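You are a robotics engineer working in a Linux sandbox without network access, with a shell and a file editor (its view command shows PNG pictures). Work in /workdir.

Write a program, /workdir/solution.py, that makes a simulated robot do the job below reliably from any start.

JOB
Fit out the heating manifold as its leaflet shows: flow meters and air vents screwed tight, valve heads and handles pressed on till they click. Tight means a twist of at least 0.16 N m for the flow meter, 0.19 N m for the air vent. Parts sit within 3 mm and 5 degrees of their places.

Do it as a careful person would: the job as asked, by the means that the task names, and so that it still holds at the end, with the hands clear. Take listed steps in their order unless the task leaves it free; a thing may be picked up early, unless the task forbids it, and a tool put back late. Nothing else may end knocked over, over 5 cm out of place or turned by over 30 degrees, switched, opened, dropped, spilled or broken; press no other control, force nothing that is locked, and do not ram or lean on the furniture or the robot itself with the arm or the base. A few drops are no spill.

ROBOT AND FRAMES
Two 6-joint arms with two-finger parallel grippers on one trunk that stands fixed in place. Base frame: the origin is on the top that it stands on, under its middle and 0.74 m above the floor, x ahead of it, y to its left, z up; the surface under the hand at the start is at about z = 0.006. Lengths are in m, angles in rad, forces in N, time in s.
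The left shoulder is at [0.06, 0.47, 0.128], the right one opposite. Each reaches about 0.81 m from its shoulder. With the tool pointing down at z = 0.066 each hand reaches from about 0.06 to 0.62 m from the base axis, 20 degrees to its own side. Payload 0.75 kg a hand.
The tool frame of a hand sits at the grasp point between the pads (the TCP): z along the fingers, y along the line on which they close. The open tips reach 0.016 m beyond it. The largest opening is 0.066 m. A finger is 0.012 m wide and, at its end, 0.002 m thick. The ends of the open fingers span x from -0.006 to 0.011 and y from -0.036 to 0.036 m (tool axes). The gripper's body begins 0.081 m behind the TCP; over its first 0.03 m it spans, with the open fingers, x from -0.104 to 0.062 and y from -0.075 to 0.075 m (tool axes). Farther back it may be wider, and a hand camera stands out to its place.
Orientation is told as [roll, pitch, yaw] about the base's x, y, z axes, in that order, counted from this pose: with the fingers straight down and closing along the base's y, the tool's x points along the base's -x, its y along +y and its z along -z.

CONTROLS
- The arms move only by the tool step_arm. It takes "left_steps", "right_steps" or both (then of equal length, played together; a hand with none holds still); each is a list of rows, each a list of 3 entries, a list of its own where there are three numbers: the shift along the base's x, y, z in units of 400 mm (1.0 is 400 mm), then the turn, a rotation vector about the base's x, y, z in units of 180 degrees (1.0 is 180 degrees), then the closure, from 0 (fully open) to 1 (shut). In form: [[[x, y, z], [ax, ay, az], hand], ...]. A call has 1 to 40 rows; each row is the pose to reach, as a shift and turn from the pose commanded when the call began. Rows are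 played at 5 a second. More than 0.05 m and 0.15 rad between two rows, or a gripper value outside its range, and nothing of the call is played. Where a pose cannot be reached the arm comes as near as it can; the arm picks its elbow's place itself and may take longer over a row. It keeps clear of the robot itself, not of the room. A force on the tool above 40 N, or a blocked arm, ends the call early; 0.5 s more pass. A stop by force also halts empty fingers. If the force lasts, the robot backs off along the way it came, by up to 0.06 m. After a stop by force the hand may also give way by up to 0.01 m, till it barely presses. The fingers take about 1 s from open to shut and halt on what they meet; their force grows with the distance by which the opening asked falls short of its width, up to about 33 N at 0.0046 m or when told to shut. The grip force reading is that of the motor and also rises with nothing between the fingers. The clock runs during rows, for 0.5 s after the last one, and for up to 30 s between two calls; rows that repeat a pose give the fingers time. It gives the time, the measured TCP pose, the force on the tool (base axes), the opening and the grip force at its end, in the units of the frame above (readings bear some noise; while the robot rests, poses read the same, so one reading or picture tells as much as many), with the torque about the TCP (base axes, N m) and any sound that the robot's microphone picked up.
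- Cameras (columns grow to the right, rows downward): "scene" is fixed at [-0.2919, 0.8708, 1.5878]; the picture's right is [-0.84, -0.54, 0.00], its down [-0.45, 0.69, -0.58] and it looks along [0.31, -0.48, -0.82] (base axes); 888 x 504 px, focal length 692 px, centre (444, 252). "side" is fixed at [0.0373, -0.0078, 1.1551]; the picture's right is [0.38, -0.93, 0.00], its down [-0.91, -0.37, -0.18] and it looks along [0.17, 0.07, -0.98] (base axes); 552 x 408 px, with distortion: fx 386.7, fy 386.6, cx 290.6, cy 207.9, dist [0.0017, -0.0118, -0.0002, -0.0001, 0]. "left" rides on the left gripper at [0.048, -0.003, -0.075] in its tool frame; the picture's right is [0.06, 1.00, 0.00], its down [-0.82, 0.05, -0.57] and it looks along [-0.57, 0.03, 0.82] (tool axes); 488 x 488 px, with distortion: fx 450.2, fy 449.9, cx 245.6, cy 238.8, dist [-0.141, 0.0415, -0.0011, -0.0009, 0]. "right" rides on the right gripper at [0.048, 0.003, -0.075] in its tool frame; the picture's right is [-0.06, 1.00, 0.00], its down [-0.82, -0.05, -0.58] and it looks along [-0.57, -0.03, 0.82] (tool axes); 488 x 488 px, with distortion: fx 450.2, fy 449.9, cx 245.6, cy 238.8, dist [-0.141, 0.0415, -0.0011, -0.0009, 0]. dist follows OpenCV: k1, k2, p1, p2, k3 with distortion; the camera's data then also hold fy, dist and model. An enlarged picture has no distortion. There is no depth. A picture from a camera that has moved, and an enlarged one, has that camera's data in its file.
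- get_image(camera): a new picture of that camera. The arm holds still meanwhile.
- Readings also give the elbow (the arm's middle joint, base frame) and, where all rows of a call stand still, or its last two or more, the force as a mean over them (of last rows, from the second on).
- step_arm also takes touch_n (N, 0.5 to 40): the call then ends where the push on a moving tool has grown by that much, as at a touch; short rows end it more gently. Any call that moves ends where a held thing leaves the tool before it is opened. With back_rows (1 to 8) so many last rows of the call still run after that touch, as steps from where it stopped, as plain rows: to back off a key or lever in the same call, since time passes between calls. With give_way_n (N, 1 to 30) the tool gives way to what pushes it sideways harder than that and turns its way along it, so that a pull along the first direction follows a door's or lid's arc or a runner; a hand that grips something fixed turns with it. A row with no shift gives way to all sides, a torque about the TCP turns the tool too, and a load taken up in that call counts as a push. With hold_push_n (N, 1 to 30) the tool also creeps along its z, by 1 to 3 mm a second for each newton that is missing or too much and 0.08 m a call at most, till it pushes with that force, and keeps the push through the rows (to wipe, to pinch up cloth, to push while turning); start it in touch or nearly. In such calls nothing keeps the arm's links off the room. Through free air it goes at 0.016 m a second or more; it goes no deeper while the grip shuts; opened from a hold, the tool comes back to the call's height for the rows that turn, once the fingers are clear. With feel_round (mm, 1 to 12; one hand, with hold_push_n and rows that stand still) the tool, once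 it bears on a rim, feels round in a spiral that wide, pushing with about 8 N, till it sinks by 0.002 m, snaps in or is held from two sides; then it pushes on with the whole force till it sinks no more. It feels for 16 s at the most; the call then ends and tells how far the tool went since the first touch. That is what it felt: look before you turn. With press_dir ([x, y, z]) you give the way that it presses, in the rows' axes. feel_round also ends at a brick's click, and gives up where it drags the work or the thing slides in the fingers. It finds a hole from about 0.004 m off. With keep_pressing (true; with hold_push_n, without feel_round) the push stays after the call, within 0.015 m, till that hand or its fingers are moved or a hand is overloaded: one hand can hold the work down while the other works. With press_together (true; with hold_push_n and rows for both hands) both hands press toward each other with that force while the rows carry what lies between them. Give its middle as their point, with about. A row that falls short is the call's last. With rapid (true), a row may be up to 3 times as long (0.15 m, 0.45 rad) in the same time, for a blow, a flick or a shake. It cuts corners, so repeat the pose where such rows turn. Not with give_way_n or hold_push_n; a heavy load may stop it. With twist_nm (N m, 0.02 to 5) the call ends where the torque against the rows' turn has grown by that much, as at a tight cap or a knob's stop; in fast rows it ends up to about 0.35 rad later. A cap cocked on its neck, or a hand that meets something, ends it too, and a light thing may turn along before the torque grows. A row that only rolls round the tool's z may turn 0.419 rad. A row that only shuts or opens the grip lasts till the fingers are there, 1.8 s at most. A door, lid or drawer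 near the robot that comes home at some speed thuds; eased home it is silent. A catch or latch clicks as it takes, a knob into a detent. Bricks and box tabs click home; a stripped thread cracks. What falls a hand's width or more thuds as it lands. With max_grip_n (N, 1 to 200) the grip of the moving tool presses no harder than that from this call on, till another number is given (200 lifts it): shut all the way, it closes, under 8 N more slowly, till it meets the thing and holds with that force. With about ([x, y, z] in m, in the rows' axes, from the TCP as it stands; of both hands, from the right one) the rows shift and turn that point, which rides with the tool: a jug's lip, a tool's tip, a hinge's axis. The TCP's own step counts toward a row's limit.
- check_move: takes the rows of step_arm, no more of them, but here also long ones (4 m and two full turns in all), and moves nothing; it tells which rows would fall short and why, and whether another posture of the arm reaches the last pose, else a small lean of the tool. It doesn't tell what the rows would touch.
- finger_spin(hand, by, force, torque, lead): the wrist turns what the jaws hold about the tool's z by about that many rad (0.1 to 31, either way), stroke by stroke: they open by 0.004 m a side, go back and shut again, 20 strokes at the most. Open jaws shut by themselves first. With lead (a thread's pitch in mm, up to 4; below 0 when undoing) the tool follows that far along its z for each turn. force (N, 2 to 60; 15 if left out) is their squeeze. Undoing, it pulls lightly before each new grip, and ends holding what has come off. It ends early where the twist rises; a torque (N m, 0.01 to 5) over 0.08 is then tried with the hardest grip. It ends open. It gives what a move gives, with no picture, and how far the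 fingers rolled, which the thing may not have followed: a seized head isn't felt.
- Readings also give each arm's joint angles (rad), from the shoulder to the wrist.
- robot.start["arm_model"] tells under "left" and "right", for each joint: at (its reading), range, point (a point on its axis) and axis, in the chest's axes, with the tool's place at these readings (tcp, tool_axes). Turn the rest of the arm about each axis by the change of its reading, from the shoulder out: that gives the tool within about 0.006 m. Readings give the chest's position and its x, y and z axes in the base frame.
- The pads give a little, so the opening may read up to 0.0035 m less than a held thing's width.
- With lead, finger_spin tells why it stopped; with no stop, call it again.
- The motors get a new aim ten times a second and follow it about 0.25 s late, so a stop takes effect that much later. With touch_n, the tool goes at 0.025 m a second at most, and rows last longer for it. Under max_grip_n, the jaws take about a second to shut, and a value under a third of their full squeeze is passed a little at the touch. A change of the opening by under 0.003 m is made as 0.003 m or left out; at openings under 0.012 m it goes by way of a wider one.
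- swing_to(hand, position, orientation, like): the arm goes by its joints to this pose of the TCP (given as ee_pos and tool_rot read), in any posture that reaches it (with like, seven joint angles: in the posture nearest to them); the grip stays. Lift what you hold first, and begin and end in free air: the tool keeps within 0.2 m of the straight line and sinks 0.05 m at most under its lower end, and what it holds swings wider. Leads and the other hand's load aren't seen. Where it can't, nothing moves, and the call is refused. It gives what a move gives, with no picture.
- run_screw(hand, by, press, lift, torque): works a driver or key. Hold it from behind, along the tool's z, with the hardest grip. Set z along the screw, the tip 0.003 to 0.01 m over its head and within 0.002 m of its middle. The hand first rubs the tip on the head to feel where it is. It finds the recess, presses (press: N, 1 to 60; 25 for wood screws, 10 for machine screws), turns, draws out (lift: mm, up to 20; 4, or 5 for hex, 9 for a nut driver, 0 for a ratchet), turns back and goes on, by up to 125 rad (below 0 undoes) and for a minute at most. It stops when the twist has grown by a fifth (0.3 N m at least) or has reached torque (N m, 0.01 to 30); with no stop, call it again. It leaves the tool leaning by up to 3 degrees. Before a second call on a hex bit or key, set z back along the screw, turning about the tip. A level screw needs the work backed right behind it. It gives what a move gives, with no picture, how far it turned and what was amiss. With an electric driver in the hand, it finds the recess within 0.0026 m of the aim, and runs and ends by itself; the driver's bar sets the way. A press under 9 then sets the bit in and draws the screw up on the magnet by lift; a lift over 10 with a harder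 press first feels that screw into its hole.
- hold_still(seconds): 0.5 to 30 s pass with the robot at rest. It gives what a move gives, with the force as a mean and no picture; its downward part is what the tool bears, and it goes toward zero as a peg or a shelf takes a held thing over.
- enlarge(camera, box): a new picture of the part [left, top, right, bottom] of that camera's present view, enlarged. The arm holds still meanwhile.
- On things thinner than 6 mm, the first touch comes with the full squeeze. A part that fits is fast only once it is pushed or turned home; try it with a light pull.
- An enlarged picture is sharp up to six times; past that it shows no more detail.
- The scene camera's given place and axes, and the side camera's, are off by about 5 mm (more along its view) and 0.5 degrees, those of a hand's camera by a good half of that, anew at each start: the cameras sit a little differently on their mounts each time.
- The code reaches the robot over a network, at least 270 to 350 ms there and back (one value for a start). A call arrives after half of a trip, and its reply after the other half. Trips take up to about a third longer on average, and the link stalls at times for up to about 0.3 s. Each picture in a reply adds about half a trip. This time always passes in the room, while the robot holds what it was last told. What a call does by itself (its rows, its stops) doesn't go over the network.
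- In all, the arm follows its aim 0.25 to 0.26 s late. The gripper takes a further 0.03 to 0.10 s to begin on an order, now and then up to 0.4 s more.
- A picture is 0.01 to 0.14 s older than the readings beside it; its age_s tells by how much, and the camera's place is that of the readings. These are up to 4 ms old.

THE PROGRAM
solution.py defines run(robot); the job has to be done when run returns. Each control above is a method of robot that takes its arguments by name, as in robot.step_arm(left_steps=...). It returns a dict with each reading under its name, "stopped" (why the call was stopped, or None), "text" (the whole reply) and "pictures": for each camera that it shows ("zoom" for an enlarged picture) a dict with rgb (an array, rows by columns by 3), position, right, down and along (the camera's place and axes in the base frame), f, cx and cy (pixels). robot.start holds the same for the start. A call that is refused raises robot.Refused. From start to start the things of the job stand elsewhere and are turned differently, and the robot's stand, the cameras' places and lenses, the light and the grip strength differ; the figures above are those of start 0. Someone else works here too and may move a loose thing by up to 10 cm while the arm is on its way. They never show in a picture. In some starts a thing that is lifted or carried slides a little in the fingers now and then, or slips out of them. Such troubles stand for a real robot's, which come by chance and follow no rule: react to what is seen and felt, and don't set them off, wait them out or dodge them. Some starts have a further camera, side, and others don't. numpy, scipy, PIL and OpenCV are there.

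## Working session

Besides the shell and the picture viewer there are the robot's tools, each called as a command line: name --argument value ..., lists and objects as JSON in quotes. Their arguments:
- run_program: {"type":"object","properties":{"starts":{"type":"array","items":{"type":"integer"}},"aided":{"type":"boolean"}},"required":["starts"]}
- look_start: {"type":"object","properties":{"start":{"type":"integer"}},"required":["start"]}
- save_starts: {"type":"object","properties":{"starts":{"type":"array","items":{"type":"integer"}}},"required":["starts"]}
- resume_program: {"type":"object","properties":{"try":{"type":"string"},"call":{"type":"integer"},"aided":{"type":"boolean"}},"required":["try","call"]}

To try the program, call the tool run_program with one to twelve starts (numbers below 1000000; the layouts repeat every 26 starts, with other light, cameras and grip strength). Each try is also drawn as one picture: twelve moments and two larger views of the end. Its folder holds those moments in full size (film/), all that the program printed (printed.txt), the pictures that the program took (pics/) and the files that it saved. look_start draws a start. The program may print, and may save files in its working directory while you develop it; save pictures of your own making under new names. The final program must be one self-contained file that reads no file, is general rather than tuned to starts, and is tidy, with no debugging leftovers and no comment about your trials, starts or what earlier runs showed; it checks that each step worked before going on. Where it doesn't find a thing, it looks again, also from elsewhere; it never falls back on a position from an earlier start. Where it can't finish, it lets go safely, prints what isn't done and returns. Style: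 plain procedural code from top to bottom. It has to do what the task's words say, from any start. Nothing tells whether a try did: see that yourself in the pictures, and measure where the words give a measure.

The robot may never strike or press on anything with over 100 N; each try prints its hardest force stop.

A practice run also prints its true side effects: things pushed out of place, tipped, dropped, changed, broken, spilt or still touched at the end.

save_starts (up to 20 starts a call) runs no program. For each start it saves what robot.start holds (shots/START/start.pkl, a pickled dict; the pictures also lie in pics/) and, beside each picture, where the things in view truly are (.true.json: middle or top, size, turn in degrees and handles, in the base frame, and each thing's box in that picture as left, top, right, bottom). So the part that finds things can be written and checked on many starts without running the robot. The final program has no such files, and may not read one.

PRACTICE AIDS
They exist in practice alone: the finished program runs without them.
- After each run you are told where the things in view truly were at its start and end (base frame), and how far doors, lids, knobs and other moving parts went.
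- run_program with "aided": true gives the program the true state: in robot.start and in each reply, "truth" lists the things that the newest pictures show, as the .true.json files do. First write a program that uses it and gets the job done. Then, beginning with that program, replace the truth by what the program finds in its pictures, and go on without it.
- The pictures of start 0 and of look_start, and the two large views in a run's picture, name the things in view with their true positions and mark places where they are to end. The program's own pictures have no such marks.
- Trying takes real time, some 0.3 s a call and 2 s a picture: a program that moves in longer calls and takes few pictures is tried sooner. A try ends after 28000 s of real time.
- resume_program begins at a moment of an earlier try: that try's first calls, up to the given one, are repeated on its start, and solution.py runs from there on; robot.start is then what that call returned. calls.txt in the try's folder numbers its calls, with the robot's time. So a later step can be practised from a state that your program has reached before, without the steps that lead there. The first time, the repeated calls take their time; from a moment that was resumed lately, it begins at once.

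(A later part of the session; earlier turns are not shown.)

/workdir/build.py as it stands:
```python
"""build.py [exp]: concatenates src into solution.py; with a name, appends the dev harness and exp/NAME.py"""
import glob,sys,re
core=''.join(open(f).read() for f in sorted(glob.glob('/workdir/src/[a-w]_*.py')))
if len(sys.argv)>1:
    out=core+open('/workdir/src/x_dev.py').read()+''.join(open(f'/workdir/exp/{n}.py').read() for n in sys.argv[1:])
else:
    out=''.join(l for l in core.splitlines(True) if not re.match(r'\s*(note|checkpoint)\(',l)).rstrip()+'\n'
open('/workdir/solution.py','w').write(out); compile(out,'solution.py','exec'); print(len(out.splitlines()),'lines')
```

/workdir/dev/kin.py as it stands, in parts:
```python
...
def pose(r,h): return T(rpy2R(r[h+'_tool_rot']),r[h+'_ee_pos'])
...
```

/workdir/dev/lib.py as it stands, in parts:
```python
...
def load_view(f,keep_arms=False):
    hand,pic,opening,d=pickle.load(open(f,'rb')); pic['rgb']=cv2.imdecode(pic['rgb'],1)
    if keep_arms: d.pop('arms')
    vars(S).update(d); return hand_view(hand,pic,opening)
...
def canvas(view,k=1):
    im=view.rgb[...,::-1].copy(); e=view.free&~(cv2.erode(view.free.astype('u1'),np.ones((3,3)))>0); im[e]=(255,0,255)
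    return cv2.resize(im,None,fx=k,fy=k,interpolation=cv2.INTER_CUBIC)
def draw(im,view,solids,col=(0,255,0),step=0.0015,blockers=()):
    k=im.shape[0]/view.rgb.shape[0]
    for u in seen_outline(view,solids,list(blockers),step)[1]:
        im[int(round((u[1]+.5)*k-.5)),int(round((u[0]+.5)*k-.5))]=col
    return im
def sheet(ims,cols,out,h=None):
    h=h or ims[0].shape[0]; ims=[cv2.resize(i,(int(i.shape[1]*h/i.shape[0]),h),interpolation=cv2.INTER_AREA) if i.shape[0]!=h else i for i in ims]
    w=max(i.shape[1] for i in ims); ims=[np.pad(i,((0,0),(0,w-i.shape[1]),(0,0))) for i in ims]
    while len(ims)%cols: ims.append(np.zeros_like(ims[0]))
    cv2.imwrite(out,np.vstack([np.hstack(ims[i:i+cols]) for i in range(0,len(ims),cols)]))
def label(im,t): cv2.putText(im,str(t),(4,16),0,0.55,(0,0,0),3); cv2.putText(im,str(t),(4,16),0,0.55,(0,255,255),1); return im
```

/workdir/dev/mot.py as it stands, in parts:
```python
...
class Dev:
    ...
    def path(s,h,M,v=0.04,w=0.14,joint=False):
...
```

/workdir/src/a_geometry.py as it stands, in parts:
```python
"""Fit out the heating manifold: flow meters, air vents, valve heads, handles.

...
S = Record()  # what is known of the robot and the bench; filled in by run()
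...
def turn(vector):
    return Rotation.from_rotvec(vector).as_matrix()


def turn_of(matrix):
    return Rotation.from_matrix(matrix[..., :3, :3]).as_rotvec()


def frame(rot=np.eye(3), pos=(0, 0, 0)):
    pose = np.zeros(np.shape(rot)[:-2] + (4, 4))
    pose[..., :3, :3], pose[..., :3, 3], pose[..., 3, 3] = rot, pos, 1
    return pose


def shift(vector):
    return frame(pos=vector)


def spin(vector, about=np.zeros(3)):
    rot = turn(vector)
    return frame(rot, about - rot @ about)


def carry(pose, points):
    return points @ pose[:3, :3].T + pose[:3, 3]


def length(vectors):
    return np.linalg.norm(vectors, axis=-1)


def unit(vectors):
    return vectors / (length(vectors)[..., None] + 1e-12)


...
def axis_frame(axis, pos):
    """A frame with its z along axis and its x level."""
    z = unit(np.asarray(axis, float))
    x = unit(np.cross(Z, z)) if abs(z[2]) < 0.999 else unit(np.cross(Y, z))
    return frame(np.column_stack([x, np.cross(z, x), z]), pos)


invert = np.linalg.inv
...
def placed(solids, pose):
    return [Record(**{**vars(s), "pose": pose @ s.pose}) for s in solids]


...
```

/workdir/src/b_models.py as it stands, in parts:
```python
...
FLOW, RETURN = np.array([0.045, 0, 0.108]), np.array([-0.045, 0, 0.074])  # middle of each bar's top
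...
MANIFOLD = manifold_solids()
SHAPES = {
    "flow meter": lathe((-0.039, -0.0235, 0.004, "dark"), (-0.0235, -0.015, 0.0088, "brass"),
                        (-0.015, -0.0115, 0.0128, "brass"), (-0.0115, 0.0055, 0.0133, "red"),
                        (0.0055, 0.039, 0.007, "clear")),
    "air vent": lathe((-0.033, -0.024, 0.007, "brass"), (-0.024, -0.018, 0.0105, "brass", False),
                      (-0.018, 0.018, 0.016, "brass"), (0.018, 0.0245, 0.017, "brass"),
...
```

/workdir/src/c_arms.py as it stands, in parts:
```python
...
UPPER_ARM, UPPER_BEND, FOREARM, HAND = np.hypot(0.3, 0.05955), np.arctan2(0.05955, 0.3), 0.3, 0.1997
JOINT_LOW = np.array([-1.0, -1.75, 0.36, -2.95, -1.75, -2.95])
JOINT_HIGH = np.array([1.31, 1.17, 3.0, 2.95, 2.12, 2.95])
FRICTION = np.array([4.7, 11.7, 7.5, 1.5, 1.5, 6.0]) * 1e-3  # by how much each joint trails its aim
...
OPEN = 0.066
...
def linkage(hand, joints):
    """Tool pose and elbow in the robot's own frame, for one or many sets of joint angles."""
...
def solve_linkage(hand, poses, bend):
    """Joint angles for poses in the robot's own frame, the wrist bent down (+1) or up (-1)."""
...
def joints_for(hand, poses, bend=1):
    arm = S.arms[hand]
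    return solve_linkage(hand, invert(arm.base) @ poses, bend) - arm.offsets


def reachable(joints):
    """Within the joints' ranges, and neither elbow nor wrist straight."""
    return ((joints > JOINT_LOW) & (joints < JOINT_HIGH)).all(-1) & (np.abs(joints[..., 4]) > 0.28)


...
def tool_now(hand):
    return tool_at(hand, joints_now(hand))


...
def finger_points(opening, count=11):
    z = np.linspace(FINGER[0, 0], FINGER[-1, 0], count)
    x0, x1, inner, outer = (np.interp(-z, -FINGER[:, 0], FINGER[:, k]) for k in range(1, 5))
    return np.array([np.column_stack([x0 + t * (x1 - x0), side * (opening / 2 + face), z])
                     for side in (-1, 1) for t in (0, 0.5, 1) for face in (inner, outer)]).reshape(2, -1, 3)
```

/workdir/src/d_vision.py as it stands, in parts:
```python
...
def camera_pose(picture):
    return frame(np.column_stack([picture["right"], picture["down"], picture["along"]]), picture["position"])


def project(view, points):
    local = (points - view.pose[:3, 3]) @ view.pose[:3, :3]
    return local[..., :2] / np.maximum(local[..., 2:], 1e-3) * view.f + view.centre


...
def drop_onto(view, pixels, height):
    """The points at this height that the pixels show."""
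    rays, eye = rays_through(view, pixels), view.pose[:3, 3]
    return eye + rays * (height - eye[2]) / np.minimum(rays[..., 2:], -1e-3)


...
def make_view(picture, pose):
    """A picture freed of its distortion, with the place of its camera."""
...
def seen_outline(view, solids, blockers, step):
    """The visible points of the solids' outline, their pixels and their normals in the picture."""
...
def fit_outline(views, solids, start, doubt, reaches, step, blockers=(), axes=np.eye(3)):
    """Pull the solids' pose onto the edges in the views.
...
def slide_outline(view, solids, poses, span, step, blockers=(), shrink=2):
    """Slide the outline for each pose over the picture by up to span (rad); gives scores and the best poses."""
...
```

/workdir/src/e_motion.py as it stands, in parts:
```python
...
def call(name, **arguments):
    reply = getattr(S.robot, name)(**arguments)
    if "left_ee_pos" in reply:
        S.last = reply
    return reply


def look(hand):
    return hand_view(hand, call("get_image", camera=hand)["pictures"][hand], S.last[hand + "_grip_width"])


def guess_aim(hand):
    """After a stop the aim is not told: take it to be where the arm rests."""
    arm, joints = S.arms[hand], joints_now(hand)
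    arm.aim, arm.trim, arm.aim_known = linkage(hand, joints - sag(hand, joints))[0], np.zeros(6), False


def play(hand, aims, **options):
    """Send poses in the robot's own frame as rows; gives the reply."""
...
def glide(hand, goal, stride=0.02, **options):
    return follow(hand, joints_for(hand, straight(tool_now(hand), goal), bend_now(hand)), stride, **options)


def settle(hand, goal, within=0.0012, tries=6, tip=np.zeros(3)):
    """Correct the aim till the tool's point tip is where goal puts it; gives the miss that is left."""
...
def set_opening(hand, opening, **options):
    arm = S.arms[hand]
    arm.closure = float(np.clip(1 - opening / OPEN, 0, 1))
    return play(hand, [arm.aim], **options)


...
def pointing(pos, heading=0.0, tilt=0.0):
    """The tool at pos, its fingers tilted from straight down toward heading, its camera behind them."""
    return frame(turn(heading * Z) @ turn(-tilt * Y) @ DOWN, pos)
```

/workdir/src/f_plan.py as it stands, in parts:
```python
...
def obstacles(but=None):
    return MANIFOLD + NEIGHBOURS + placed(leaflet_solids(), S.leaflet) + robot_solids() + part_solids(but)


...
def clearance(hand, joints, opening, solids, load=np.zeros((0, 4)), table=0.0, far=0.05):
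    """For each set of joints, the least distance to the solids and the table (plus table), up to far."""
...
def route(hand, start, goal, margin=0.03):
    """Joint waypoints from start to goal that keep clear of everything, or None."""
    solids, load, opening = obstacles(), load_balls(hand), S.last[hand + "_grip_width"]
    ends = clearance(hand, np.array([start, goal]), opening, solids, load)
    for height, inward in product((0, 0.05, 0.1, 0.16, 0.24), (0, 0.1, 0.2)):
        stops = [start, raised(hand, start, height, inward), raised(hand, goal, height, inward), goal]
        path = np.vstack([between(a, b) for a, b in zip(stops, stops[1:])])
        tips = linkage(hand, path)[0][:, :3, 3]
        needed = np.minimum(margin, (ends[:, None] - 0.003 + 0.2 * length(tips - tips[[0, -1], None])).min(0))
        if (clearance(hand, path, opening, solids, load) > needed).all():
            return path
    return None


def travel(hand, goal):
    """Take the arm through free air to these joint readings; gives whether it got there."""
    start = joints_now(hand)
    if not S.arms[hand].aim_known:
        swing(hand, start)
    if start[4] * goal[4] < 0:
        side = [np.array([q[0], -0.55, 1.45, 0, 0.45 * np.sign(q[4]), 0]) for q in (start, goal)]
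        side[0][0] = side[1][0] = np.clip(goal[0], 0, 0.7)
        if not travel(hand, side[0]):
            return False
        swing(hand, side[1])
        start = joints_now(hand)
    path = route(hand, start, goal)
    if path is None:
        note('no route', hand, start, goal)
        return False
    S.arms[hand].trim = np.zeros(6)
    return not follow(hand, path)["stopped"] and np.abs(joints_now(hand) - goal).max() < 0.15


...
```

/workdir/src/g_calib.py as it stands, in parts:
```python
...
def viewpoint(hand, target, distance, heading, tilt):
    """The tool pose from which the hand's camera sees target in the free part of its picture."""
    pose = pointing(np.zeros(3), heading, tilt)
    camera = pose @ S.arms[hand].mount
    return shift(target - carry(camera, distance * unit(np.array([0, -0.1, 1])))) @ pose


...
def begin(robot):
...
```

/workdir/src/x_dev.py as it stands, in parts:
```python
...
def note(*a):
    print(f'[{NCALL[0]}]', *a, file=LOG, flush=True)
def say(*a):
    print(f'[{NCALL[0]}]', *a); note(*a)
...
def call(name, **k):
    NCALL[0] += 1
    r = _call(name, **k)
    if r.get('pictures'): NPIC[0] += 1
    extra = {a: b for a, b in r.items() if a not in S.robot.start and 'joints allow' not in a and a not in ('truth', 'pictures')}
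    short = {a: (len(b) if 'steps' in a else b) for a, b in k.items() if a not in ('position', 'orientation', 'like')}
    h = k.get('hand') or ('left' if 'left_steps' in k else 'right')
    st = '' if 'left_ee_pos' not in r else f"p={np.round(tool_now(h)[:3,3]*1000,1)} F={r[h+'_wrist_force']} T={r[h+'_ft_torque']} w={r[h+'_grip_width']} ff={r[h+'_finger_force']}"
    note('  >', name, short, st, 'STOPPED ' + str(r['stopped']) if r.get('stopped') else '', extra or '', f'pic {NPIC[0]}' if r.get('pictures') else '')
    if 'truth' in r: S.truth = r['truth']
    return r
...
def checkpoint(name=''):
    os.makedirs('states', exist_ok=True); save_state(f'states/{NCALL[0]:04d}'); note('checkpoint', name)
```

```bash
cd /workdir && cat runs/015_start1/printed.txt | cut -c1-170; tail -5 runs/015_start1/log.txt | cut -c1-300
```

```text
left [0.8, 0.3, 0.9, 0, 1.6, 0] 2 all ok
left [0.8, 0.0, 1.3, 0, 1.6, 0] 0 (np.float64(1.35), "the arm would meet the robot's body; short by 0.004 m and 0.017 rad; n")
left [0.8, -0.6, 1.9, 0, 1.6, 0] 0 (np.float64(1.36), "the arm would meet the robot's body; short by 0.004 m and 0.017 rad; n")
left [0.8, 0.5, 0.6, 0, 1.6, 0] 0 (np.float64(1.36), "the arm would meet the robot's body; short by 0.011 m and 0.017 rad; n")
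left [0.0, -0.6, 1.9, 0, 1.6, 0] 0 (np.float64(-1.2), "the arm would meet the robot's body; short by 0.012 m and 0.052 rad; n")
left [0.5, 0.0, 1.3, 0, 1.6, 0] 4 all ok
left [0.5, -0.6, 1.9, 0, 1.2, 0] 2 (np.float64(2.66), "the arm would meet the robot's body; short by 0.003 m and 0.0 rad; no ")
left [0.5, -0.6, 1.9, 0, 1.2, 0] 1 (np.float64(-1.56), "the arm would meet the robot's body; short by 0.007 m and 0.017 rad; n")
left [0.5, -0.3, 1.6, 0, 1.2, 0] 3 all ok
left [0.5, -0.3, 1.6, 0, 1.2, 0] 5 all ok
left [0.5, -0.3, 1.6, 0, 0.5, 0] 4 all ok
right [0.8, 0.3, 0.9, 0, 1.6, 0] 2 all ok
right [0.8, 0.0, 1.3, 0, 1.6, 0] 0 (np.float64(1.35), "the arm would meet the robot's body; short by 0.004 m and 0.017 rad; n")
right [0.8, -0.6, 1.9, 0, 1.6, 0] 0 (np.float64(1.36), "the arm would meet the robot's body; short by 0.005 m and 0.017 rad; n")
right [0.8, 0.5, 0.6, 0, 1.6, 0] 0 (np.float64(1.36), "the arm would meet the robot's body; short by 0.011 m and 0.017 rad; n")
right [0.0, -0.6, 1.9, 0, 1.6, 0] 0 (np.float64(-1.2), "the arm would meet the robot's body; short by 0.012 m and 0.052 rad; n")
right [0.5, 0.0, 1.3, 0, 1.6, 0] 4 all ok
right [0.5, -0.6, 1.9, 0, 1.2, 0] 2 (np.float64(2.66), "the arm would meet the robot's body; short by 0.003 m and 0.0 rad; no ")
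right [0.5, -0.6, 1.9, 0, 1.2, 0] 1 (np.float64(-1.56), "the arm would meet the robot's body; short by 0.007 m and 0.017 rad; n")
right [0.5, -0.3, 1.6, 0, 1.2, 0] 3 all ok
right [0.5, -0.3, 1.6, 0, 1.2, 0] 5 all ok
right [0.5, -0.3, 1.6, 0, 0.5, 0] 4 all ok
[ 0.5009 -0.5505  1.46   -0.0191  0.4605  0.0147]
[ 0.5084 -0.557   1.4583  0.0125 -0.4373 -0.0147] [0.508, -0.557, 0.0, 1.457, 0.012, -0.435, -0.016]
[ 0.5042 -0.5584  1.4562 -0.0078  0.4483  0.0082]
[ 0.7963 -0.2982  1.4512 -0.6971 -0.5918  1.3014] [ 0.8  -0.3   1.45 -0.7  -0.6   1.3 ]
[ 0.5052 -0.5604  1.4536  0.4884  0.5885  0.3027] [ 0.5  -0.55  1.45  0.5   0.6   0.3 ]
[28]   > step_arm {'left_steps': 7} p=[249.7 365.5 778.9] F=[-0.1, -1.5, -1.5] T=[0.02, 0.08, 0.05] w=0.066 ff=0.0   
[29]   > step_arm {'left_steps': 7} p=[341.2 315.6 645.5] F=[-0.8, -0.9, -2.0] T=[-0.07, -0.06, 0.02] w=0.066 ff=0.1   
[30]   > swing_to {'hand': 'left'} p=[311.9 269.9 625.8] F=[-1.6, -0.3, -2.8] T=[0.02, -0.13, 0.06] w=0.066 ff=0.2   
[31]   > step_arm {'left_steps': 9} p=[260.5 162.8 699.3] F=[-1.8, 2.7, -4.6] T=[-0.01, 0.05, 0.04] w=0.066 ff=0.0   
[32]   > step_arm {'left_steps': 9} p=[310.9 271.8 629.7] F=[-0.1, -1.6, 2.1] T=[-0.08, -0.03, 0.01] w=0.066 ff=0.0   
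```

```bash
cd /workdir && python3 - <<'E'
s=open('src/c_arms.py').read()
s=s.replace("JOINT_LOW = np.array([-1.0, -1.75, 0.36,","JOINT_LOW = np.array([-1.0, -1.3, 0.34,").replace("np.array([1.31, 1.17, 3.0,","np.array([1.31, 1.17, 2.65,")
open('src/c_arms.py','w').write(s)
s=open('src/f_plan.py').read()
a=s.index("    if start[4] * goal[4] < 0:"); b=s.index("    path = route(hand, start, goal)")
s=s[:a]+s[b:]
open('src/f_plan.py','w').write(s)
E
cat > exp/common.py <<'E'
def spy(point, rad=0.06, cam='scene', tag=''):
    p=S.robot.start['pictures'][cam]; v=make_view(p, invert(S.manifold)@camera_pose(p)); H,W=p['rgb'].shape[:2]
    u=project(v,np.array(point,float))-20*('dist' in p); r=rad*v.f/((point-v.pose[:3,3])@v.pose[:3,2]); a=r*W/H
    u=np.clip(u,[a,r],[W-a,H-r]); q=call('enlarge',camera=cam,box=[int(b) for b in (u[0]-a,u[1]-r,u[0]+a,u[1]+r)])['pictures']['zoom']
    im=q['rgb'][...,::-1].copy(); im=im[:,(W-H)//2:(W+H)//2].copy(); cv2.putText(im,f'{NCALL[0]} {tag}',(4,22),0,0.8,(0,255,255),2)
    os.makedirs('spy',exist_ok=True); cv2.imwrite(f'spy/{NCALL[0]:04d}.png',im)
    if hasattr(S,'truth'):
        T=S.truth['things'] if isinstance(S.truth,dict) else S.truth
        for t in T:
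            c=np.array(t['centre'])-ORIGIN
            if length(c-point)<0.05 and t['name'] in('flow meter','air vent','valve head','valve handle'): say('truth',tag,t['name'],np.round(c*1000),t['yaw'],t['tilt'])
def show(view,solids,tag=''):
    im=cv2.resize(view.rgb[...,::-1],None,fx=1.5,fy=1.5,interpolation=cv2.INTER_CUBIC)
    for u in seen_outline(view,solids,[],0.0012)[1]: im[int((u[1]+.5)*1.5),int((u[0]+.5)*1.5)]=(0,255,0)
    cv2.putText(im,f'{NCALL[0]} {tag}',(4,22),0,0.8,(0,255,255),2); os.makedirs('spy',exist_ok=True); cv2.imwrite(f'spy/{NCALL[0]:04d}_h.png',im)
def best_joints(hand,poses,opening=OPEN,but=None,load=np.zeros((0,4)),near=None):
    "poses: list of pose-sequences; choose the one with best clearance"
    out=[]
    for k,P in enumerate(poses):
        for bend in (1,-1):
            q=joints_for(hand,np.array(P),bend)
            if reachable(q).all() and np.abs(np.diff(q,axis=0)).max(initial=0)<1:
                c=clearance(hand,q,opening,obstacles(but),load,table=0.01).min(); out.append((min(c,0.012)+0.01*min(np.abs(q[:,4]).min(),0.8)-0.001*np.abs(q[0,3])-0.0005*np.abs(q[0,5]),k,q,c))
    assert out,'nothing reachable'
    b=max(out,key=lambda o:o[0]); note('best',len(out),b[1],b[2][-1],b[3]); return b[1],b[2]
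def lying(kind,xy,yaw):
    a=turn(np.radians(yaw)*Z)@X; z={'flow meter':0.0133,'air vent':0.0165,'valve head':0.02}.get(kind,0.008)
    p=Record(kind=kind,pose=axis_frame(a,[*(np.array(xy)-ORIGIN[:2]),z]),state='loose'); S.parts.append(p); return p
def refine(hand,part,doubt=(0.004,0.004,0.0005,0.01,0.01,0.1),dist=0.2):
    c=part.pose[:3,3]
    k,q=best_joints(hand,[[viewpoint(hand,c,dist,h,t)] for h in np.arange(-3.1,3.1,0.3) for t in(-0.4,-0.2,0)])
    assert travel(hand,q[0]); v=look(hand); sol=SHAPES[part.kind]
    p=slide_outline(v,sol,[spin(a*Z,c)@part.pose for a in np.arange(-0.3,0.31,0.06)],0.06,0.002,MANIFOLD,1)[0][1]
    p=frame(turn(turn_of(p@invert(part.pose))[2]*Z)@part.pose[:3,:3],drop_onto(v,project(v,p[:3,3]),c[2]))
    f=fit_outline([v],sol,p,doubt,(6,4,3,2),0.0015,MANIFOLD); say('refine',round(f.share,2),np.round((f.pose[:3,3]-c)*1000,1)); part.pose=f.pose; show(v,placed(sol,f.pose))
def side_grasps(part,at,tilt,low=0.003):
    a=part.pose[:3,2]; out=[]
    for flip in (1,-1):
        z=-Z*np.cos(tilt)-a*np.sin(tilt); z=unit(z); y=flip*unit(np.cross(a,Z)); G=frame(np.column_stack([np.cross(y,z),y,z]),carry(part.pose,at*Z))
        lowest=carry(G,finger_points(0.05).reshape(-1,3))[:,2].min()
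        out.append(G@shift(-Z*max(0,(low-lowest)/-z[2])))
    return out
def in_hand(hand,part,doubt=(0.003,0.001,0.003,0.02,0.1,0.02)):
    v=look(hand); sol=SHAPES[part.kind]
    f=fit_outline([v],sol,v.tool@part.grip,doubt,(14,10,7,5,3,2),0.001,axes=v.tool[:3,:3]); g=invert(v.tool)@f.pose
    say('in hand',round(f.share,2),f.count,'d',np.round((g[:3,3]-part.grip[:3,3])*1000,1),np.round(np.degrees(np.cross(part.grip[:3,2],g[:3,2])),1)); part.grip=g; show(v,placed(sol,f.pose))
def pick(hand,part,grasps,opening=0.056,back=0.05):
    k,q=best_joints(hand,[[G@shift(-back*Z),G@shift(-0.015*Z),G,shift(0.05*Z)@G] for G in grasps],opening,part); G=grasps[k]
    set_opening(hand,opening); assert travel(hand,q[0])
    glide(hand,G@shift(-0.012*Z)); settle(hand,G@shift(-0.012*Z),0.002); glide(hand,G,0.006); say('at grasp',np.round((invert(G)@tool_now(hand))[:3,3]*1000,1))
    set_opening(hand,0); part.grip=invert(tool_now(hand))@part.pose; part.grip[1,3]=0; part.state='held'; S.arms[hand].held=part
    say('grip',S.last[hand+'_grip_width'],S.last[hand+'_finger_force']); glide(hand,shift(0.05*Z)@G)
def upright_tools(part,pos,yaws=np.arange(-3.1,3.1,0.1)):
    return [frame(turn(a*Z),pos)@invert(part.grip) for a in yaws]
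def tip_report(hand,part,target,tag=''):
    P=tool_now(hand)@part.grip; say(tag,'centre-target',np.round((P[:3,3]-target)*1000,1),'tilt',np.round(np.degrees(P[:2,2]),1),'F',S.last[hand+'_wrist_force'],S.last['stopped'])
E
cat > exp/e1.py <<'E'
ORIGIN=np.array([0.345,0.095,0])
def run(robot):
    begin(robot); S.leaflet=shift((0.172,0.01,0)); h='left'
    m=lying('flow meter',(0.212,0.035),90); lying('valve head',(0.156,0.14),-100)
    refine(h,m); pick(h,m,side_grasps(m,-0.003,0.75)); in_hand(h,m); spy(tool_now(h)[:3,3])
    port=FLOW+0.075*Y; seat=port+0.015*Z
    T=upright_tools(m,seat); k,q=best_joints(h,[[shift(0.04*Z)@t,shift(0.01*Z)@t] for t in T],0.026); G=T[k]
    assert travel(h,q[0]); in_hand(h,m); checkpoint()
    G=min(upright_tools(m,seat,np.arange(-3.14,3.14,0.01)),key=lambda t:length(turn_of(invert(t)@G)))
    glide(h,shift(0.016*Z)@G); settle(h,shift(0.013*Z)@G,0.0008,8,m.grip[:3,3]); tip_report(h,m,seat,'above'); spy(port)
    glide(h,shift(-0.004*Z)@G,0.003,touch_n=5); tip_report(h,m,seat,'touch'); spy(port)
    play(h,[S.arms[h].aim]*5,hold_push_n=5,press_dir=[0,0,-1]); tip_report(h,m,seat,'push'); spy(port)
    play(h,[S.arms[h].aim]*5,hold_push_n=5,press_dir=[0,0,-1],feel_round=3); tip_report(h,m,seat,'feel'); say(S.last['text'][:0]); spy(port)
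    P=tool_now(h)@m.grip; set_opening(h,0.045); m.state='loose'; S.arms[h].held=None; m.pose=P; spy(port,tag='open')
    glide(h,tool_now(h)@shift(-0.05*Z)); spy(port,tag='away'); checkpoint()
    T=[pointing(port+(0.0235+0.012)*Z,a) for a in np.arange(-3.1,3.1,0.2)]; k,q=best_joints(h,[[shift(0.06*Z)@t,t] for t in T],0.045,m); G=T[k]
    assert travel(h,q[0]); glide(h,shift(0.02*Z)@G); settle(h,shift(0.02*Z)@G); show(look(h),placed(SHAPES[m.kind],shift(port+0.0235*Z))+MANIFOLD); glide(h,G); settle(h,G); spy(port,tag='top'); checkpoint()
    for i in range(3):
        r=call('finger_spin',hand=h,by=12,force=15,torque=0.25,lead=1.5); guess_aim(h); spy(port,tag='spun')
    say(r['text'])
E
python3 build.py common e1
```

```text
913 lines
```

run_program --starts '[1]' --aided true

```text
start 1: the program ran to its end; ended at 180 s after 99 calls; force stops 4, the hardest at 58 N; side effects: none; picture: runs/016_start1/film.png
truly, at the start (base frame, m): flow meter middle [0.177, -0.243, 0.013], turned -125.0 degrees; flow meter middle [0.212, 0.035, 0.013], turned 89.0 degrees; flow meter middle [0.096, 0.04, 0.013], turned -123.0 degrees; flow meter middle [0.314, -0.262, 0.013], turned -125.0 degrees; air vent middle [0.384, -0.089, 0.016], turned -72.0 degrees; air vent middle [0.479, 0.039, 0.017], turned 170.0 degrees; valve head middle [0.156, 0.14, 0.02], turned 83.0 degrees; valve head middle [0.47, 0.206, 0.02], turned -44.0 degrees; valve head middle [0.179, 0.361, 0.02], turned -1.0 degrees; valve head middle [0.338, 0.351, 0.02], turned 167.0 degrees; valve handle middle [0.075, 0.333, 0.008], turned 93.0 degrees; valve handle middle [0.34, 0.421, 0.008], turned 146.0 degrees; cover screw middle [0.215, -0.355, 0.016], turned -90.0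 degrees; manifold leaflet middle [0.614, 0.105, 0.133], turned -90.0 degrees; cover screw middle [0.215, -0.395, 0.016], turned -90.0 degrees; consumer unit cover middle [0.355, -0.43, 0.013], turned -90.0 degrees
truly, at the end (base frame, m): flow meter middle [0.177, -0.243, 0.013], turned -125.0 degrees; flow meter middle [0.192, 0.038, 0.013], turned 179.0 degrees; flow meter middle [0.096, 0.04, 0.013], turned -123.0 degrees; flow meter middle [0.314, -0.262, 0.013], turned -125.0 degrees; air vent middle [0.384, -0.089, 0.016], turned -72.0 degrees; air vent middle [0.479, 0.039, 0.017], turned 170.0 degrees; valve head middle [0.156, 0.14, 0.02], turned 83.0 degrees; valve head middle [0.47, 0.206, 0.02], turned -44.0 degrees; valve head middle [0.179, 0.361, 0.02], turned -1.0 degrees; valve head middle [0.338, 0.351, 0.02], turned 167.0 degrees; valve handle middle [0.075, 0.333, 0.008], turned 93.0 degrees; valve handle middle [0.34, 0.421, 0.008], turned 146.0 degrees; manifold leaflet middle [0.614, 0.105, 0.133], turned -90.0 degrees; cable grommet middle [0.21, -0.54, 0.023], turned -90.0 degrees; cable grommet middle [0.21, -0.48, 0.023], turned -90.0 degrees; consumer unit cover middle [0.355, -0.43, 0.013], turned -90.0 degrees
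[43] refine 0.75 [ 0.9  0.1 -0.1]
[53] at grasp [  9.1   3.1 -12.3]
[54] grip 0.0 24.6
[56] in hand 0.0 43 d [-0.  0.  0.] [ 0. -0. -0.]
[60] in hand 0.3 43 d [ 0.  -0.3 -0. ] [ 0.1  0.1 -0.1]
[69] above centre-target [-0.4 -1.  12.5] tilt [-0.  0.] F [0.0, -0.3, 1.5] None
[71] touch centre-target [ 0.3 -1.  -2.2] tilt [-0.3  0.2] F [-0.4, -1.2, 4.0] None
[73] push centre-target [ 0.4 -0.9 -2.2] tilt [-0.5  0.4] F [-3.0, 2.6, 8.2] None
[75] feel centre-target [ -6.9   1.8 -10.2] tilt [-0.2  0.2] F [1.0, -0.5, 1.8] None
[75] 
[99] t: 179.1
left_ee_pos: [0.3898, 0.1648, 0.1419]
left_tool_rot: [0.043, -0.018, -0.799]
left_wrist_force: [0.5, -1.4, 0.5]
left_mean force: [1.34, -1.24, -0.11]
left_ft_torque: [0.01, 0.01, 0.02]
left_grip_width: 0.0
left_finger_force: 10.0
left_joint angles: [0.766, 0.318, 0.0, 1.431, -0.044, 1.375, -0.026]
left_elbow: [0.168, 0.366, 0.394]
right_ee_pos: [0.3041, -0.5432, 0.3575]
right_tool_rot: [-0.089, -0.281, 0.012]
right_wrist_force: [-0.1, 0.8, -0.5]
right_mean force: [-0.26, 0.0, -0.1]
right_ft_torque: [0.04, -0.01, 0.0]
right_grip_width: 0.066
right_finger_force: 0.3
right_joint angles: [-0.288, -0.447, 0.0, 1.59, -0.005, 1.703, -0.288]
right_elbow: [-0.0133, -0.4481, 0.424]
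chest position: [0.0001, 0.0, 0.1281]
chest axes: [[1.0, 0.0, 0.0], [0.0, 1.0, 0.0], [0.0, 0.0, 1.0]]
stops so far: 4, the hardest at 58 N
fingers rolled: 0.0
strokes: 0
stopped: the jaws are shut, and hold nothing
```

```bash
cd /workdir && cat > dev/spy.py <<'E'
import sys,glob; exec(open('/workdir/dev/lib.py').read())
run=glob.glob(f'/workdir/runs/{sys.argv[1]}*')[0]; a,b=(int(sys.argv[2]),int(sys.argv[3])) if len(sys.argv)>3 else (0,1e9)
fs=[f for f in sorted(glob.glob(run+'/spy/*.png')) if a<=int(os.path.basename(f)[:4])<=b]
cols=int(sys.argv[4]) if len(sys.argv)>4 else 4
sheet([cv2.imread(f) for f in fs],cols,'/workdir/tmp/a.png',1600//cols if cols>2 else 700)
E
awk -F'[][]' '$2>=40 && $2<=58' runs/016_start1/log.txt | cut -c1-260; python3 dev/spy.py 016 40 60 2
```

```text
[40]   > get_image {'camera': 'right'}   {'taken': ''} pic 19
[40] sight right 0.79 499 [-0.1  1.8  6.1] [ 0.86 -0.55  0.48]
[40] gauge 5.14 [-13.7  -0.2  -0.2] [ 0.3   1.06 -0.27 -0.   -2.18  1.52  1.68 -2.74 -0.92] [-0.3  1.1 -2.4] [-0.14 -0.14 -0.01]
[41]   > step_arm {'right_steps': 16} p=[ -43.5 -635.9  356.2] F=[4.2, -0.8, 3.1] T=[-0.01, -0.08, -0.06] w=0.066 ff=0.2   
[41] checkpoint right
[41] best 56 22 [1.2657 0.4352 1.3384 0.0113 1.5416 0.1678] 0.05
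[42]   > step_arm {'left_steps': 17} p=[-153.   -37.4  118.5] F=[-2.1, 6.2, -1.9] T=[-0.07, -0.02, -0.04] w=0.066 ff=0.0   
[43]   > get_image {'camera': 'left'}   {'taken': ''} pic 20
[43] refine 0.75 [ 0.9  0.1 -0.1]
[43] best 4 1 [1.1223 0.1835 2.109  1.1001 0.3391 1.5848] -0.007445272670836769
[44]   > step_arm {'left_steps': 1} p=[-152.8  -37.8  118.7] F=[-0.7, 6.6, -1.3] T=[-0.06, -0.01, -0.01] w=0.0561 ff=0.0  {'left_mean force': [-1.91, 6.47, -1.31], 'right_mean force': [2.48, 0.36, 2.45]} 
[45]   > step_arm {'left_steps': 25} p=[-133.6  -23.7   55.3] F=[-2.3, 3.0, 0.5] T=[0.01, 0.04, 0.01] w=0.0561 ff=0.0   
[46]   > step_arm {'left_steps': 2} p=[-128.5  -32.3   50.5] F=[0.2, -0.7, -0.6] T=[-0.02, -0.11, 0.12] w=0.0561 ff=0.0 STOPPED stopped in row 2 (left hand): the force on the tool passed its limit at 58 N (the readings are from after the stop); the commanded p
[47]   > step_arm {'left_steps': 2} p=[-124.4  -41.1   49.1] F=[1.8, -3.0, -1.2] T=[-0.02, 0.04, -0.03] w=0.0561 ff=0.1 STOPPED stopped in row 2 (left hand): the force on the tool passed its limit at 40 N (the readings are from after the stop); the commanded p
[48]   > step_arm {'left_steps': 1} p=[-125.9  -52.6   44.9] F=[2.1, -2.9, -3.2] T=[0.01, 0.01, -0.01] w=0.0561 ff=0.0 STOPPED stopped in row 1 (left hand): the force on the tool passed its limit at 40 N (the readings are from after the stop); the commanded po
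[49]   > step_arm {'left_steps': 1} p=[-135.9  -52.8   31.4] F=[-3.1, 1.6, 13.9] T=[0.86, -1.21, 0.2] w=0.0561 ff=0.1  {'stops so far': '3, the hardest at 58 N'} 
[50]   > step_arm {'left_steps': 1} p=[-136.1  -52.5   31.4] F=[-10.5, 9.5, 22.6] T=[1.21, -2.44, 1.35] w=0.0561 ff=0.0  {'stops so far': '3, the hardest at 58 N'} 
[51]   > step_arm {'left_steps': 1} p=[-136.   -52.6   31.9] F=[-13.0, 12.6, 24.5] T=[1.14, -2.39, 1.43] w=0.0561 ff=0.0  {'stops so far': '3, the hardest at 58 N'} 
[52]   > step_arm {'left_steps': 1} p=[-136.2  -52.8   32. ] F=[-14.3, 6.3, 21.5] T=[0.94, -2.81, 1.72] w=0.0561 ff=0.0  {'stops so far': '3, the hardest at 58 N'} 
[53]   > step_arm {'left_steps': 3} p=[-135.2  -56.6   33.4] F=[0.4, -0.5, -1.9] T=[0.02, 0.04, 0.09] w=0.0561 ff=0.2 STOPPED stopped in row 3 (left hand): the force on the tool passed its limit at 47 N (the readings are from after the stop); the commanded pos
[53] at grasp [  9.1   3.1 -12.3]
[54]   > step_arm {'left_steps': 1} p=[-134.9  -58.2   38.9] F=[-1.7, 0.7, 2.6] T=[-0.03, 0.09, 0.03] w=0.0 ff=24.6  {'left_mean force': [-0.03, -0.38, 2.58], 'right_mean force': [0.43, -0.42, 0.61], 'stops so far': '4, the hardest at 58 N'} 
[54] grip 0.0 24.6
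[55]   > step_arm {'left_steps': 3} p=[-133.8  -55.7   64.1] F=[-1.1, -0.6, -2.2] T=[-0.04, 0.04, 0.0] w=0.0 ff=24.9  {'stops so far': '4, the hardest at 58 N'} 
[56]   > get_image {'camera': 'left'}   {'taken': ''} pic 21
[56] in hand 0.0 43 d [-0.  0.  0.] [ 0. -0. -0.]
[57]   > enlarge {'camera': 'scene', 'box': [382, 247, 505, 317]}   {'7.20 times; it has an f, cx and cy of its own': ''} pic 22
[57] best 72 47 [ 1.1079  0.0883  1.9858 -0.9674  0.8952  1.583 ] 0.009261987578191968
[58]   > swing_to {'hand': 'left'} p=[-133.8  -56.    65.8] F=[-0.2, 0.6, 0.0] T=[0.0, -0.04, 0.03] w=0.0 ff=24.3  {'stops so far': '4, the hardest at 58 N'} 
```

View /workdir/tmp/a.png

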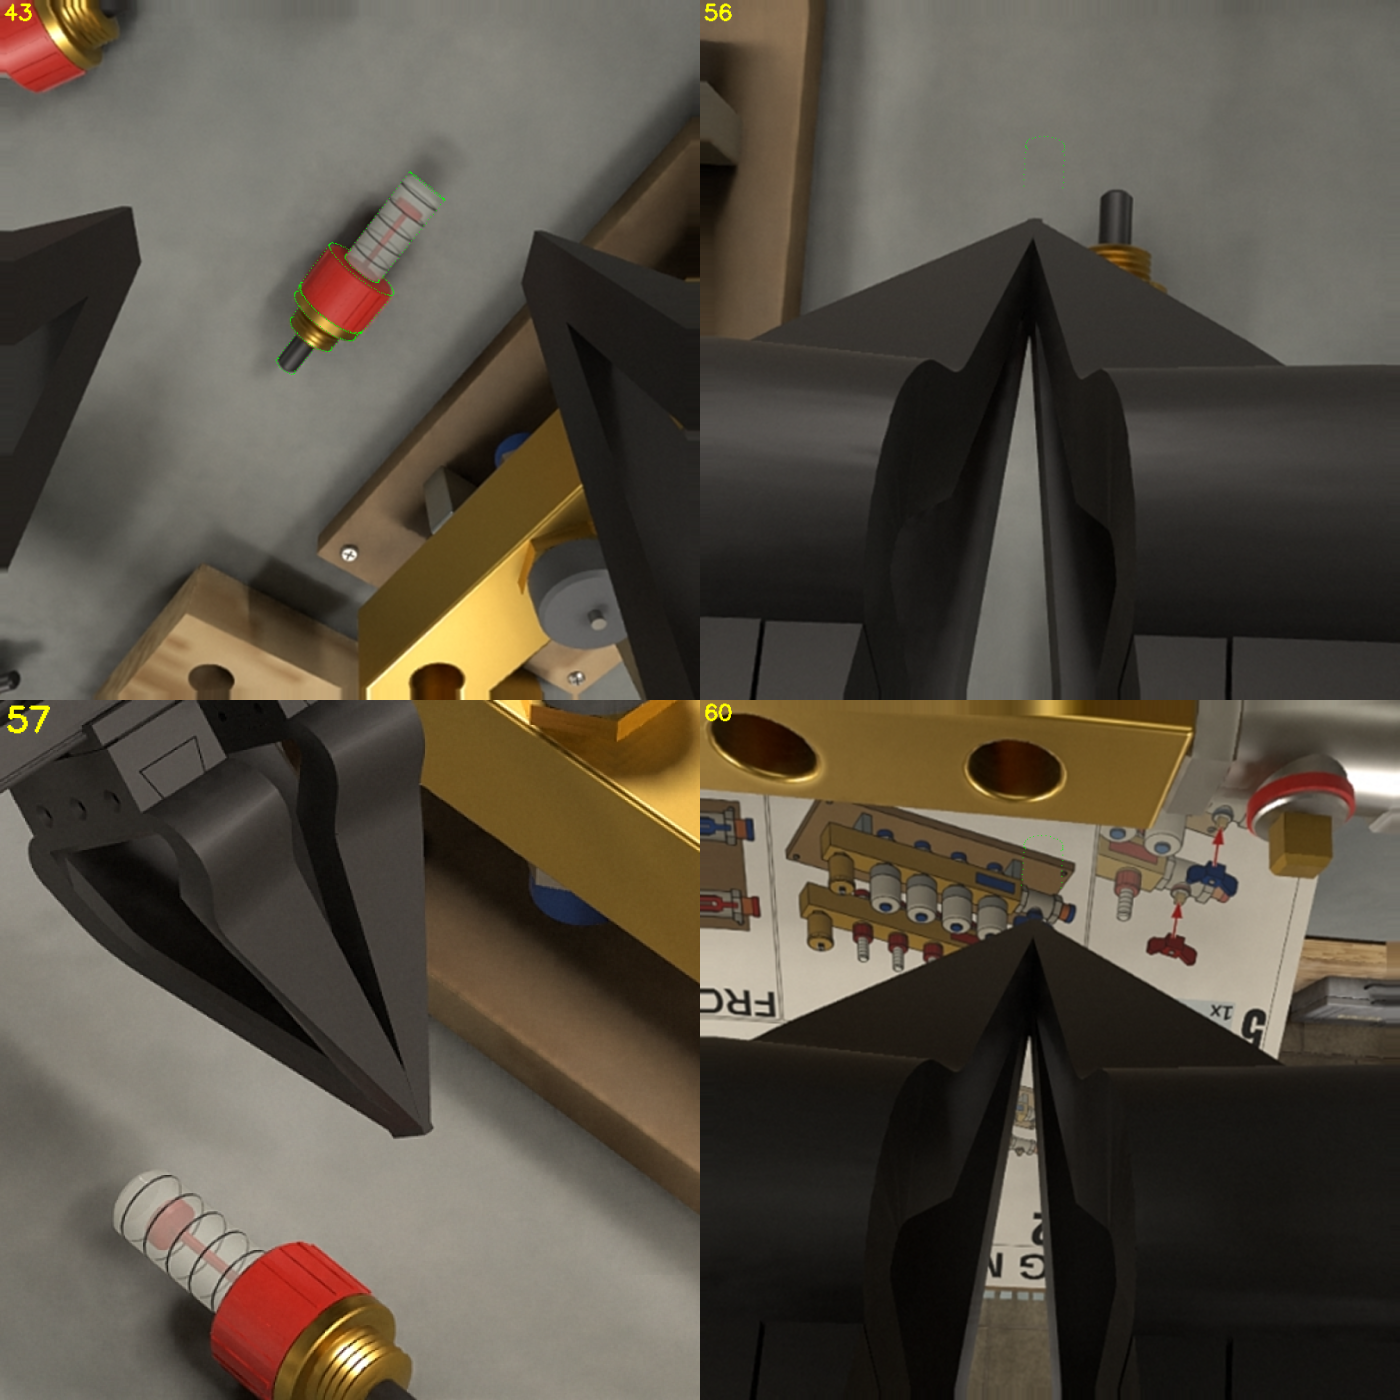

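```bash
cd /workdir && grep -E "sight|gauge" runs/016_start1/log.txt | cut -c1-170
```

```text
[5] sight left 0.84 1097 [  8.6 -11.4  -0.1] [ 0.59 -2.38 -5.03]
[5] gauge 0.05 [1.1 8.9 0.4] [-0.02  0.01  0.64 -0.01 -0.08  0.    2.7   0.9   4.75] [ 0.2  0.1 -0.2] [ 0.03  0.01 -0.03]
[7] sight left 0.78 823 [ 2.6 -0.7  1.7] [-0.06 -0.01  0.06]
[7] gauge 0.21 [-0.3  3.8  0.1] [-0.14  0.11  0.99 -0.01 -0.34  0.71  2.45  0.58  4.36] [ 2.1  0.9 -1.9] [ 0.1  -0.03 -0.03]
[9] sight left 0.84 766 [-0.2 -3.1 -1.1] [-0.13  0.35  0.02]
[9] gauge 0.24 [-1.2  3.3 -0.1] [-0.18  0.08  0.76 -0.01 -0.4   0.76  2.36  0.84  4.58] [ 0.7  2.8 -1.5] [ 0.16 -0.25 -0.05]
[11] sight left 0.77 621 [ 0.1  1.1 -0.2] [ 0.02  0.09 -0.17]
[11] gauge 0.29 [-0.9  2.7  1.5] [-0.17  0.01  0.8  -0.01 -0.44  0.95  2.4   0.72  4.56] [ 1.   3.  -0.5] [ 0.2  -0.24 -0.05]
[13] sight left 0.73 1336 [-0.6 -0.9  0.5] [0.03 0.1  0.03]
[13] gauge 0.3 [-1.9  2.   0.6] [-0.18  0.03  0.98 -0.01 -0.37  0.73  2.4   0.92  4.4 ] [ 1.1  3.3 -0.7] [ 0.22 -0.28 -0.05]
[15] sight left 0.9 435 [ 0.3  0.3 -0.6] [0.08 0.21 0.16]
[15] gauge 0.38 [-1.1  2.2 -0.2] [-0.19  0.01  0.84 -0.01 -0.46  0.81  2.37  0.9   4.51] [ 1.1  3.2 -1.2] [ 0.22 -0.27 -0.05]
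[17] sight left 0.73 1527 [-0.3 -0.3  0.3] [-0.07 -0.3  -0.01]
[17] gauge 0.43 [-1.   2.3  0. ] [-0.19  0.06  0.83 -0.01 -0.44  0.81  2.34  0.87  4.53] [ 1.2  3.3 -1.3] [ 0.22 -0.27 -0.05]
[19] sight left 0.84 951 [-0.6 -0.6  0.4] [-0.1   0.05  0.04]
[19] gauge 0.48 [-1.   2.6  0.4] [-0.23  0.02  0.81 -0.01 -0.36  0.78  2.33  0.86  4.54] [ 1.2  3.3 -0.9] [ 0.24 -0.25 -0.05]
[21] sight left 0.8 464 [-0.  -0.4 -0.9] [-0.37  0.11  0.07]
[21] gauge 0.51 [-0.9  2.6  0.5] [-0.23 -0.02  0.79 -0.01 -0.33  0.8   2.33  0.84  4.55] [ 1.1  3.3 -1. ] [ 0.26 -0.23 -0.05]
[24] sight right 0.75 673 [ 17.9 -19.3 -18.6] [-3.43 -0.76 -0.44]
[24] gauge 0.02 [-8.8 -3.2  0.8] [ 0.03 -0.01  0.14  0.   -0.48 -0.32  2.57 -1.45 -0.47] [ 0.2  0.1 -0.4] [-0.02 -0.02 -0.  ]
[26] sight right 0.7 1749 [1.  3.  0.4] [0.14 0.08 0.07]
[26] gauge 0.16 [-10.7  -4.2   0.3] [ 0.07  0.04 -0.21 -0.   -0.25 -0.44  2.32 -1.59 -0.78] [-0.2  2.7 -2. ] [-0.15 -0.02 -0.02]
[28] sight right 0.78 418 [ 2.  -2.2 -2.1] [-0.67 -0.54  0.04]
[28] gauge 0.47 [-9.4 -5.  -2.2] [ 0.06  0.26  0.14  0.   -0.47 -0.61  2.28 -1.26 -0.39] [-0.4  2.5 -3. ] [ 0.03 -0.1  -0.02]
[30] sight right 0.74 1030 [-0.1  1.   0.2] [-0.31  0.29  0.15]
[30] gauge 0.49 [-14.1  -3.3  -2.2] [ 0.16  0.4  -0.38 -0.   -0.27 -0.95  2.16 -1.18 -0.9 ] [-0.5  2.3 -2.5] [ 0.08 -0.11 -0.02]
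[32] sight right 0.72 545 [-3.4 -6.4 -9.1] [-1.26  0.62  0.27]
[32] gauge 2.63 [-16.4  -0.2  -0.6] [ 0.42  0.45 -0.7  -0.01 -0.95  0.19  2.01 -1.92 -1.24] [-1.1  1.2 -1.3] [-0.03  0.1  -0.02]
[34] sight right 0.74 784 [ 1.2 -3.3 -5.4] [-0.86 -0.03  0.39]
[34] gauge 2.35 [-14.2  -0.8   0.6] [ 0.54  0.84 -0.23 -0.   -1.81  1.01  1.66 -2.46 -0.75] [-0.9  1.4 -0.1] [-0.2   0.1  -0.02]
[36] sight right 0.73 887 [-7.9  1.3 -2.5] [-0.22  1.19 -0.58]
[36] gauge 2.99 [-11.3  -1.2  -3.3] [ 0.35  0.79 -0.07 -0.   -1.99  0.94  1.72 -2.31 -0.68] [-0.7  2.  -3.4] [-0.31 -0.01 -0.02]
[38] sight right 0.77 425 [11.3  9.5 18. ] [ 1.65 -1.9  -0.46]
[38] gauge 5.5 [-12.2  -1.5  -0.2] [ 0.53  0.89 -0.02 -0.   -1.85  1.29  1.56 -2.62 -0.69] [-0.7  1.3 -2.1] [-0.25 -0.07 -0.01]
[40] sight right 0.79 499 [-0.1  1.8  6.1] [ 0.86 -0.55  0.48]
[40] gauge 5.14 [-13.7  -0.2  -0.2] [ 0.3   1.06 -0.27 -0.   -2.18  1.52  1.68 -2.74 -0.92] [-0.3  1.1 -2.4] [-0.14 -0.14 -0.01]
```

```bash
cd /workdir && cat > tmp/t.py <<'E'
exec(open('/workdir/dev/lib.py').read())
d,n=pickle.load(open('runs/016_start1/states/0041.pkl','rb')); vars(S).update(d)
d2,n=pickle.load(open('runs/013_start1/states/0050.pkl','rb'))
h='right'; a=d2['arms'][h]; good=(a.base,a.offsets,a.mount)
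for j,seen,w in S.arms[h].sightings+a.sightings:
    tool=invert(good[0])@invert(seen)@invert(good[2]); q=solve_linkage(h,tool,1)
    print(np.round(j,2),np.round(np.degrees(q-j),2))
ims=[]
for n in (32,34,36,38,40,30):
    v=load_view(f'runs/016_start1/views/{n:04d}.pkl'); print(S.last['right_joint angles'],S.last['right_wrist_force'])
    v.pose=good[0]@linkage(h,v.joints+good[1])[0]@good[2]; ims.append(label(draw(canvas(v),v,MANIFOLD),n))
sheet(ims,3,'tmp/a.png')
E
python3 tmp/t.py
```

```text
[0.94 0.27 1.36 0.   1.61 0.  ] [ 0.1  -0.15 -0.83  1.99 -1.36 -0.78]
[ 0.58 -0.28  1.77  0.17  1.48 -0.8 ] [ 0.13 -0.33 -0.63  1.99 -1.52 -0.77]
[ 1.11  0.32  1.31 -0.44  1.5  -1.59] [-0.43 -0.41 -0.59  2.68 -1.72 -1.23]
[ 0.52  0.35  1.14  0.24  1.7  -1.73] [-0.16 -0.93  0.5   2.21 -2.28 -1.14]
[ 0.97  0.84  0.39 -0.1   1.88 -1.88] [-0.1  -0.98 -0.56  2.39 -2.27 -0.54]
[ 1.3   0.92  0.35 -0.22  1.75  1.04] [ 0.01  2.96 -8.55  2.08  2.12 -1.1 ]
[0.77 0.62 0.34 0.52 2.09 1.93] [-0.06 -0.99 -0.8   1.66 -2.19 -1.37]
[0.75 0.38 1.27 0.45 1.51 1.59] [-0.   -0.31  1.2   2.02 -1.55 -0.93]
[ 1.22  0.38  1.29 -0.25  1.49  1.67] [-0.02 -0.31 -0.69  2.22 -1.46 -0.84]
[0.94 0.27 1.35 0.   1.62 0.  ] [ 0.09 -0.15 -0.83  1.96 -1.35 -0.79]
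[ 0.58 -0.27  1.77  0.17  1.48 -0.8 ] [ 0.03 -0.26 -0.71  2.06 -1.45 -0.9 ]
[ 1.11  0.32  1.32 -0.44  1.49 -1.58] [-0.25 -0.27 -0.75  2.44 -1.52 -1.12]
[ 0.52  0.34  1.15  0.24  1.69 -1.74] [-0.12 -0.94  0.48  2.2  -2.27 -1.1 ]
[ 1.1   0.04  1.79 -0.15  1.12  0.69] [-0.07 -0.28 -0.77  2.25 -1.32 -0.83]
[ 0.96 -0.39  1.87 -0.01  1.41  0.03] [-0.23 -0.1  -1.    2.27 -1.15 -1.08]
[ 1.3   0.4   1.07 -0.14  1.47  0.64] [ 0.03  0.01 -1.22  2.07 -1.04 -0.88]
[1.09 0.34 0.86 0.1  2.01 1.1 ] [-0.61  0.34 -1.95  2.72 -0.56 -1.13]
[ 0.99  0.54  0.7  -0.05  2.   -0.5 ] [-0.12 -0.25 -0.65  2.29 -1.43 -0.77]
[0.976, 0.819, 0.0, 0.44, -0.099, 1.871, -1.885] [-5.1, -7.5, -1.1]
[1.302, 0.899, 0.0, 0.391, -0.22, 1.752, 1.035] [-2.5, -8.7, -2.8]
[0.77, 0.614, 0.0, 0.361, 0.52, 2.084, 1.918] [5.2, 5.9, 3.1]
[0.754, 0.38, 0.0, 1.257, 0.454, 1.513, 1.592] [5.0, 4.9, 0.6]
[1.223, 0.374, 0.0, 1.297, -0.241, 1.487, 1.665] [0.6, 3.6, 2.8]
[0.52, 0.346, 0.0, 1.143, 0.232, 1.696, -1.733] [-7.0, -3.5, -3.0]
```

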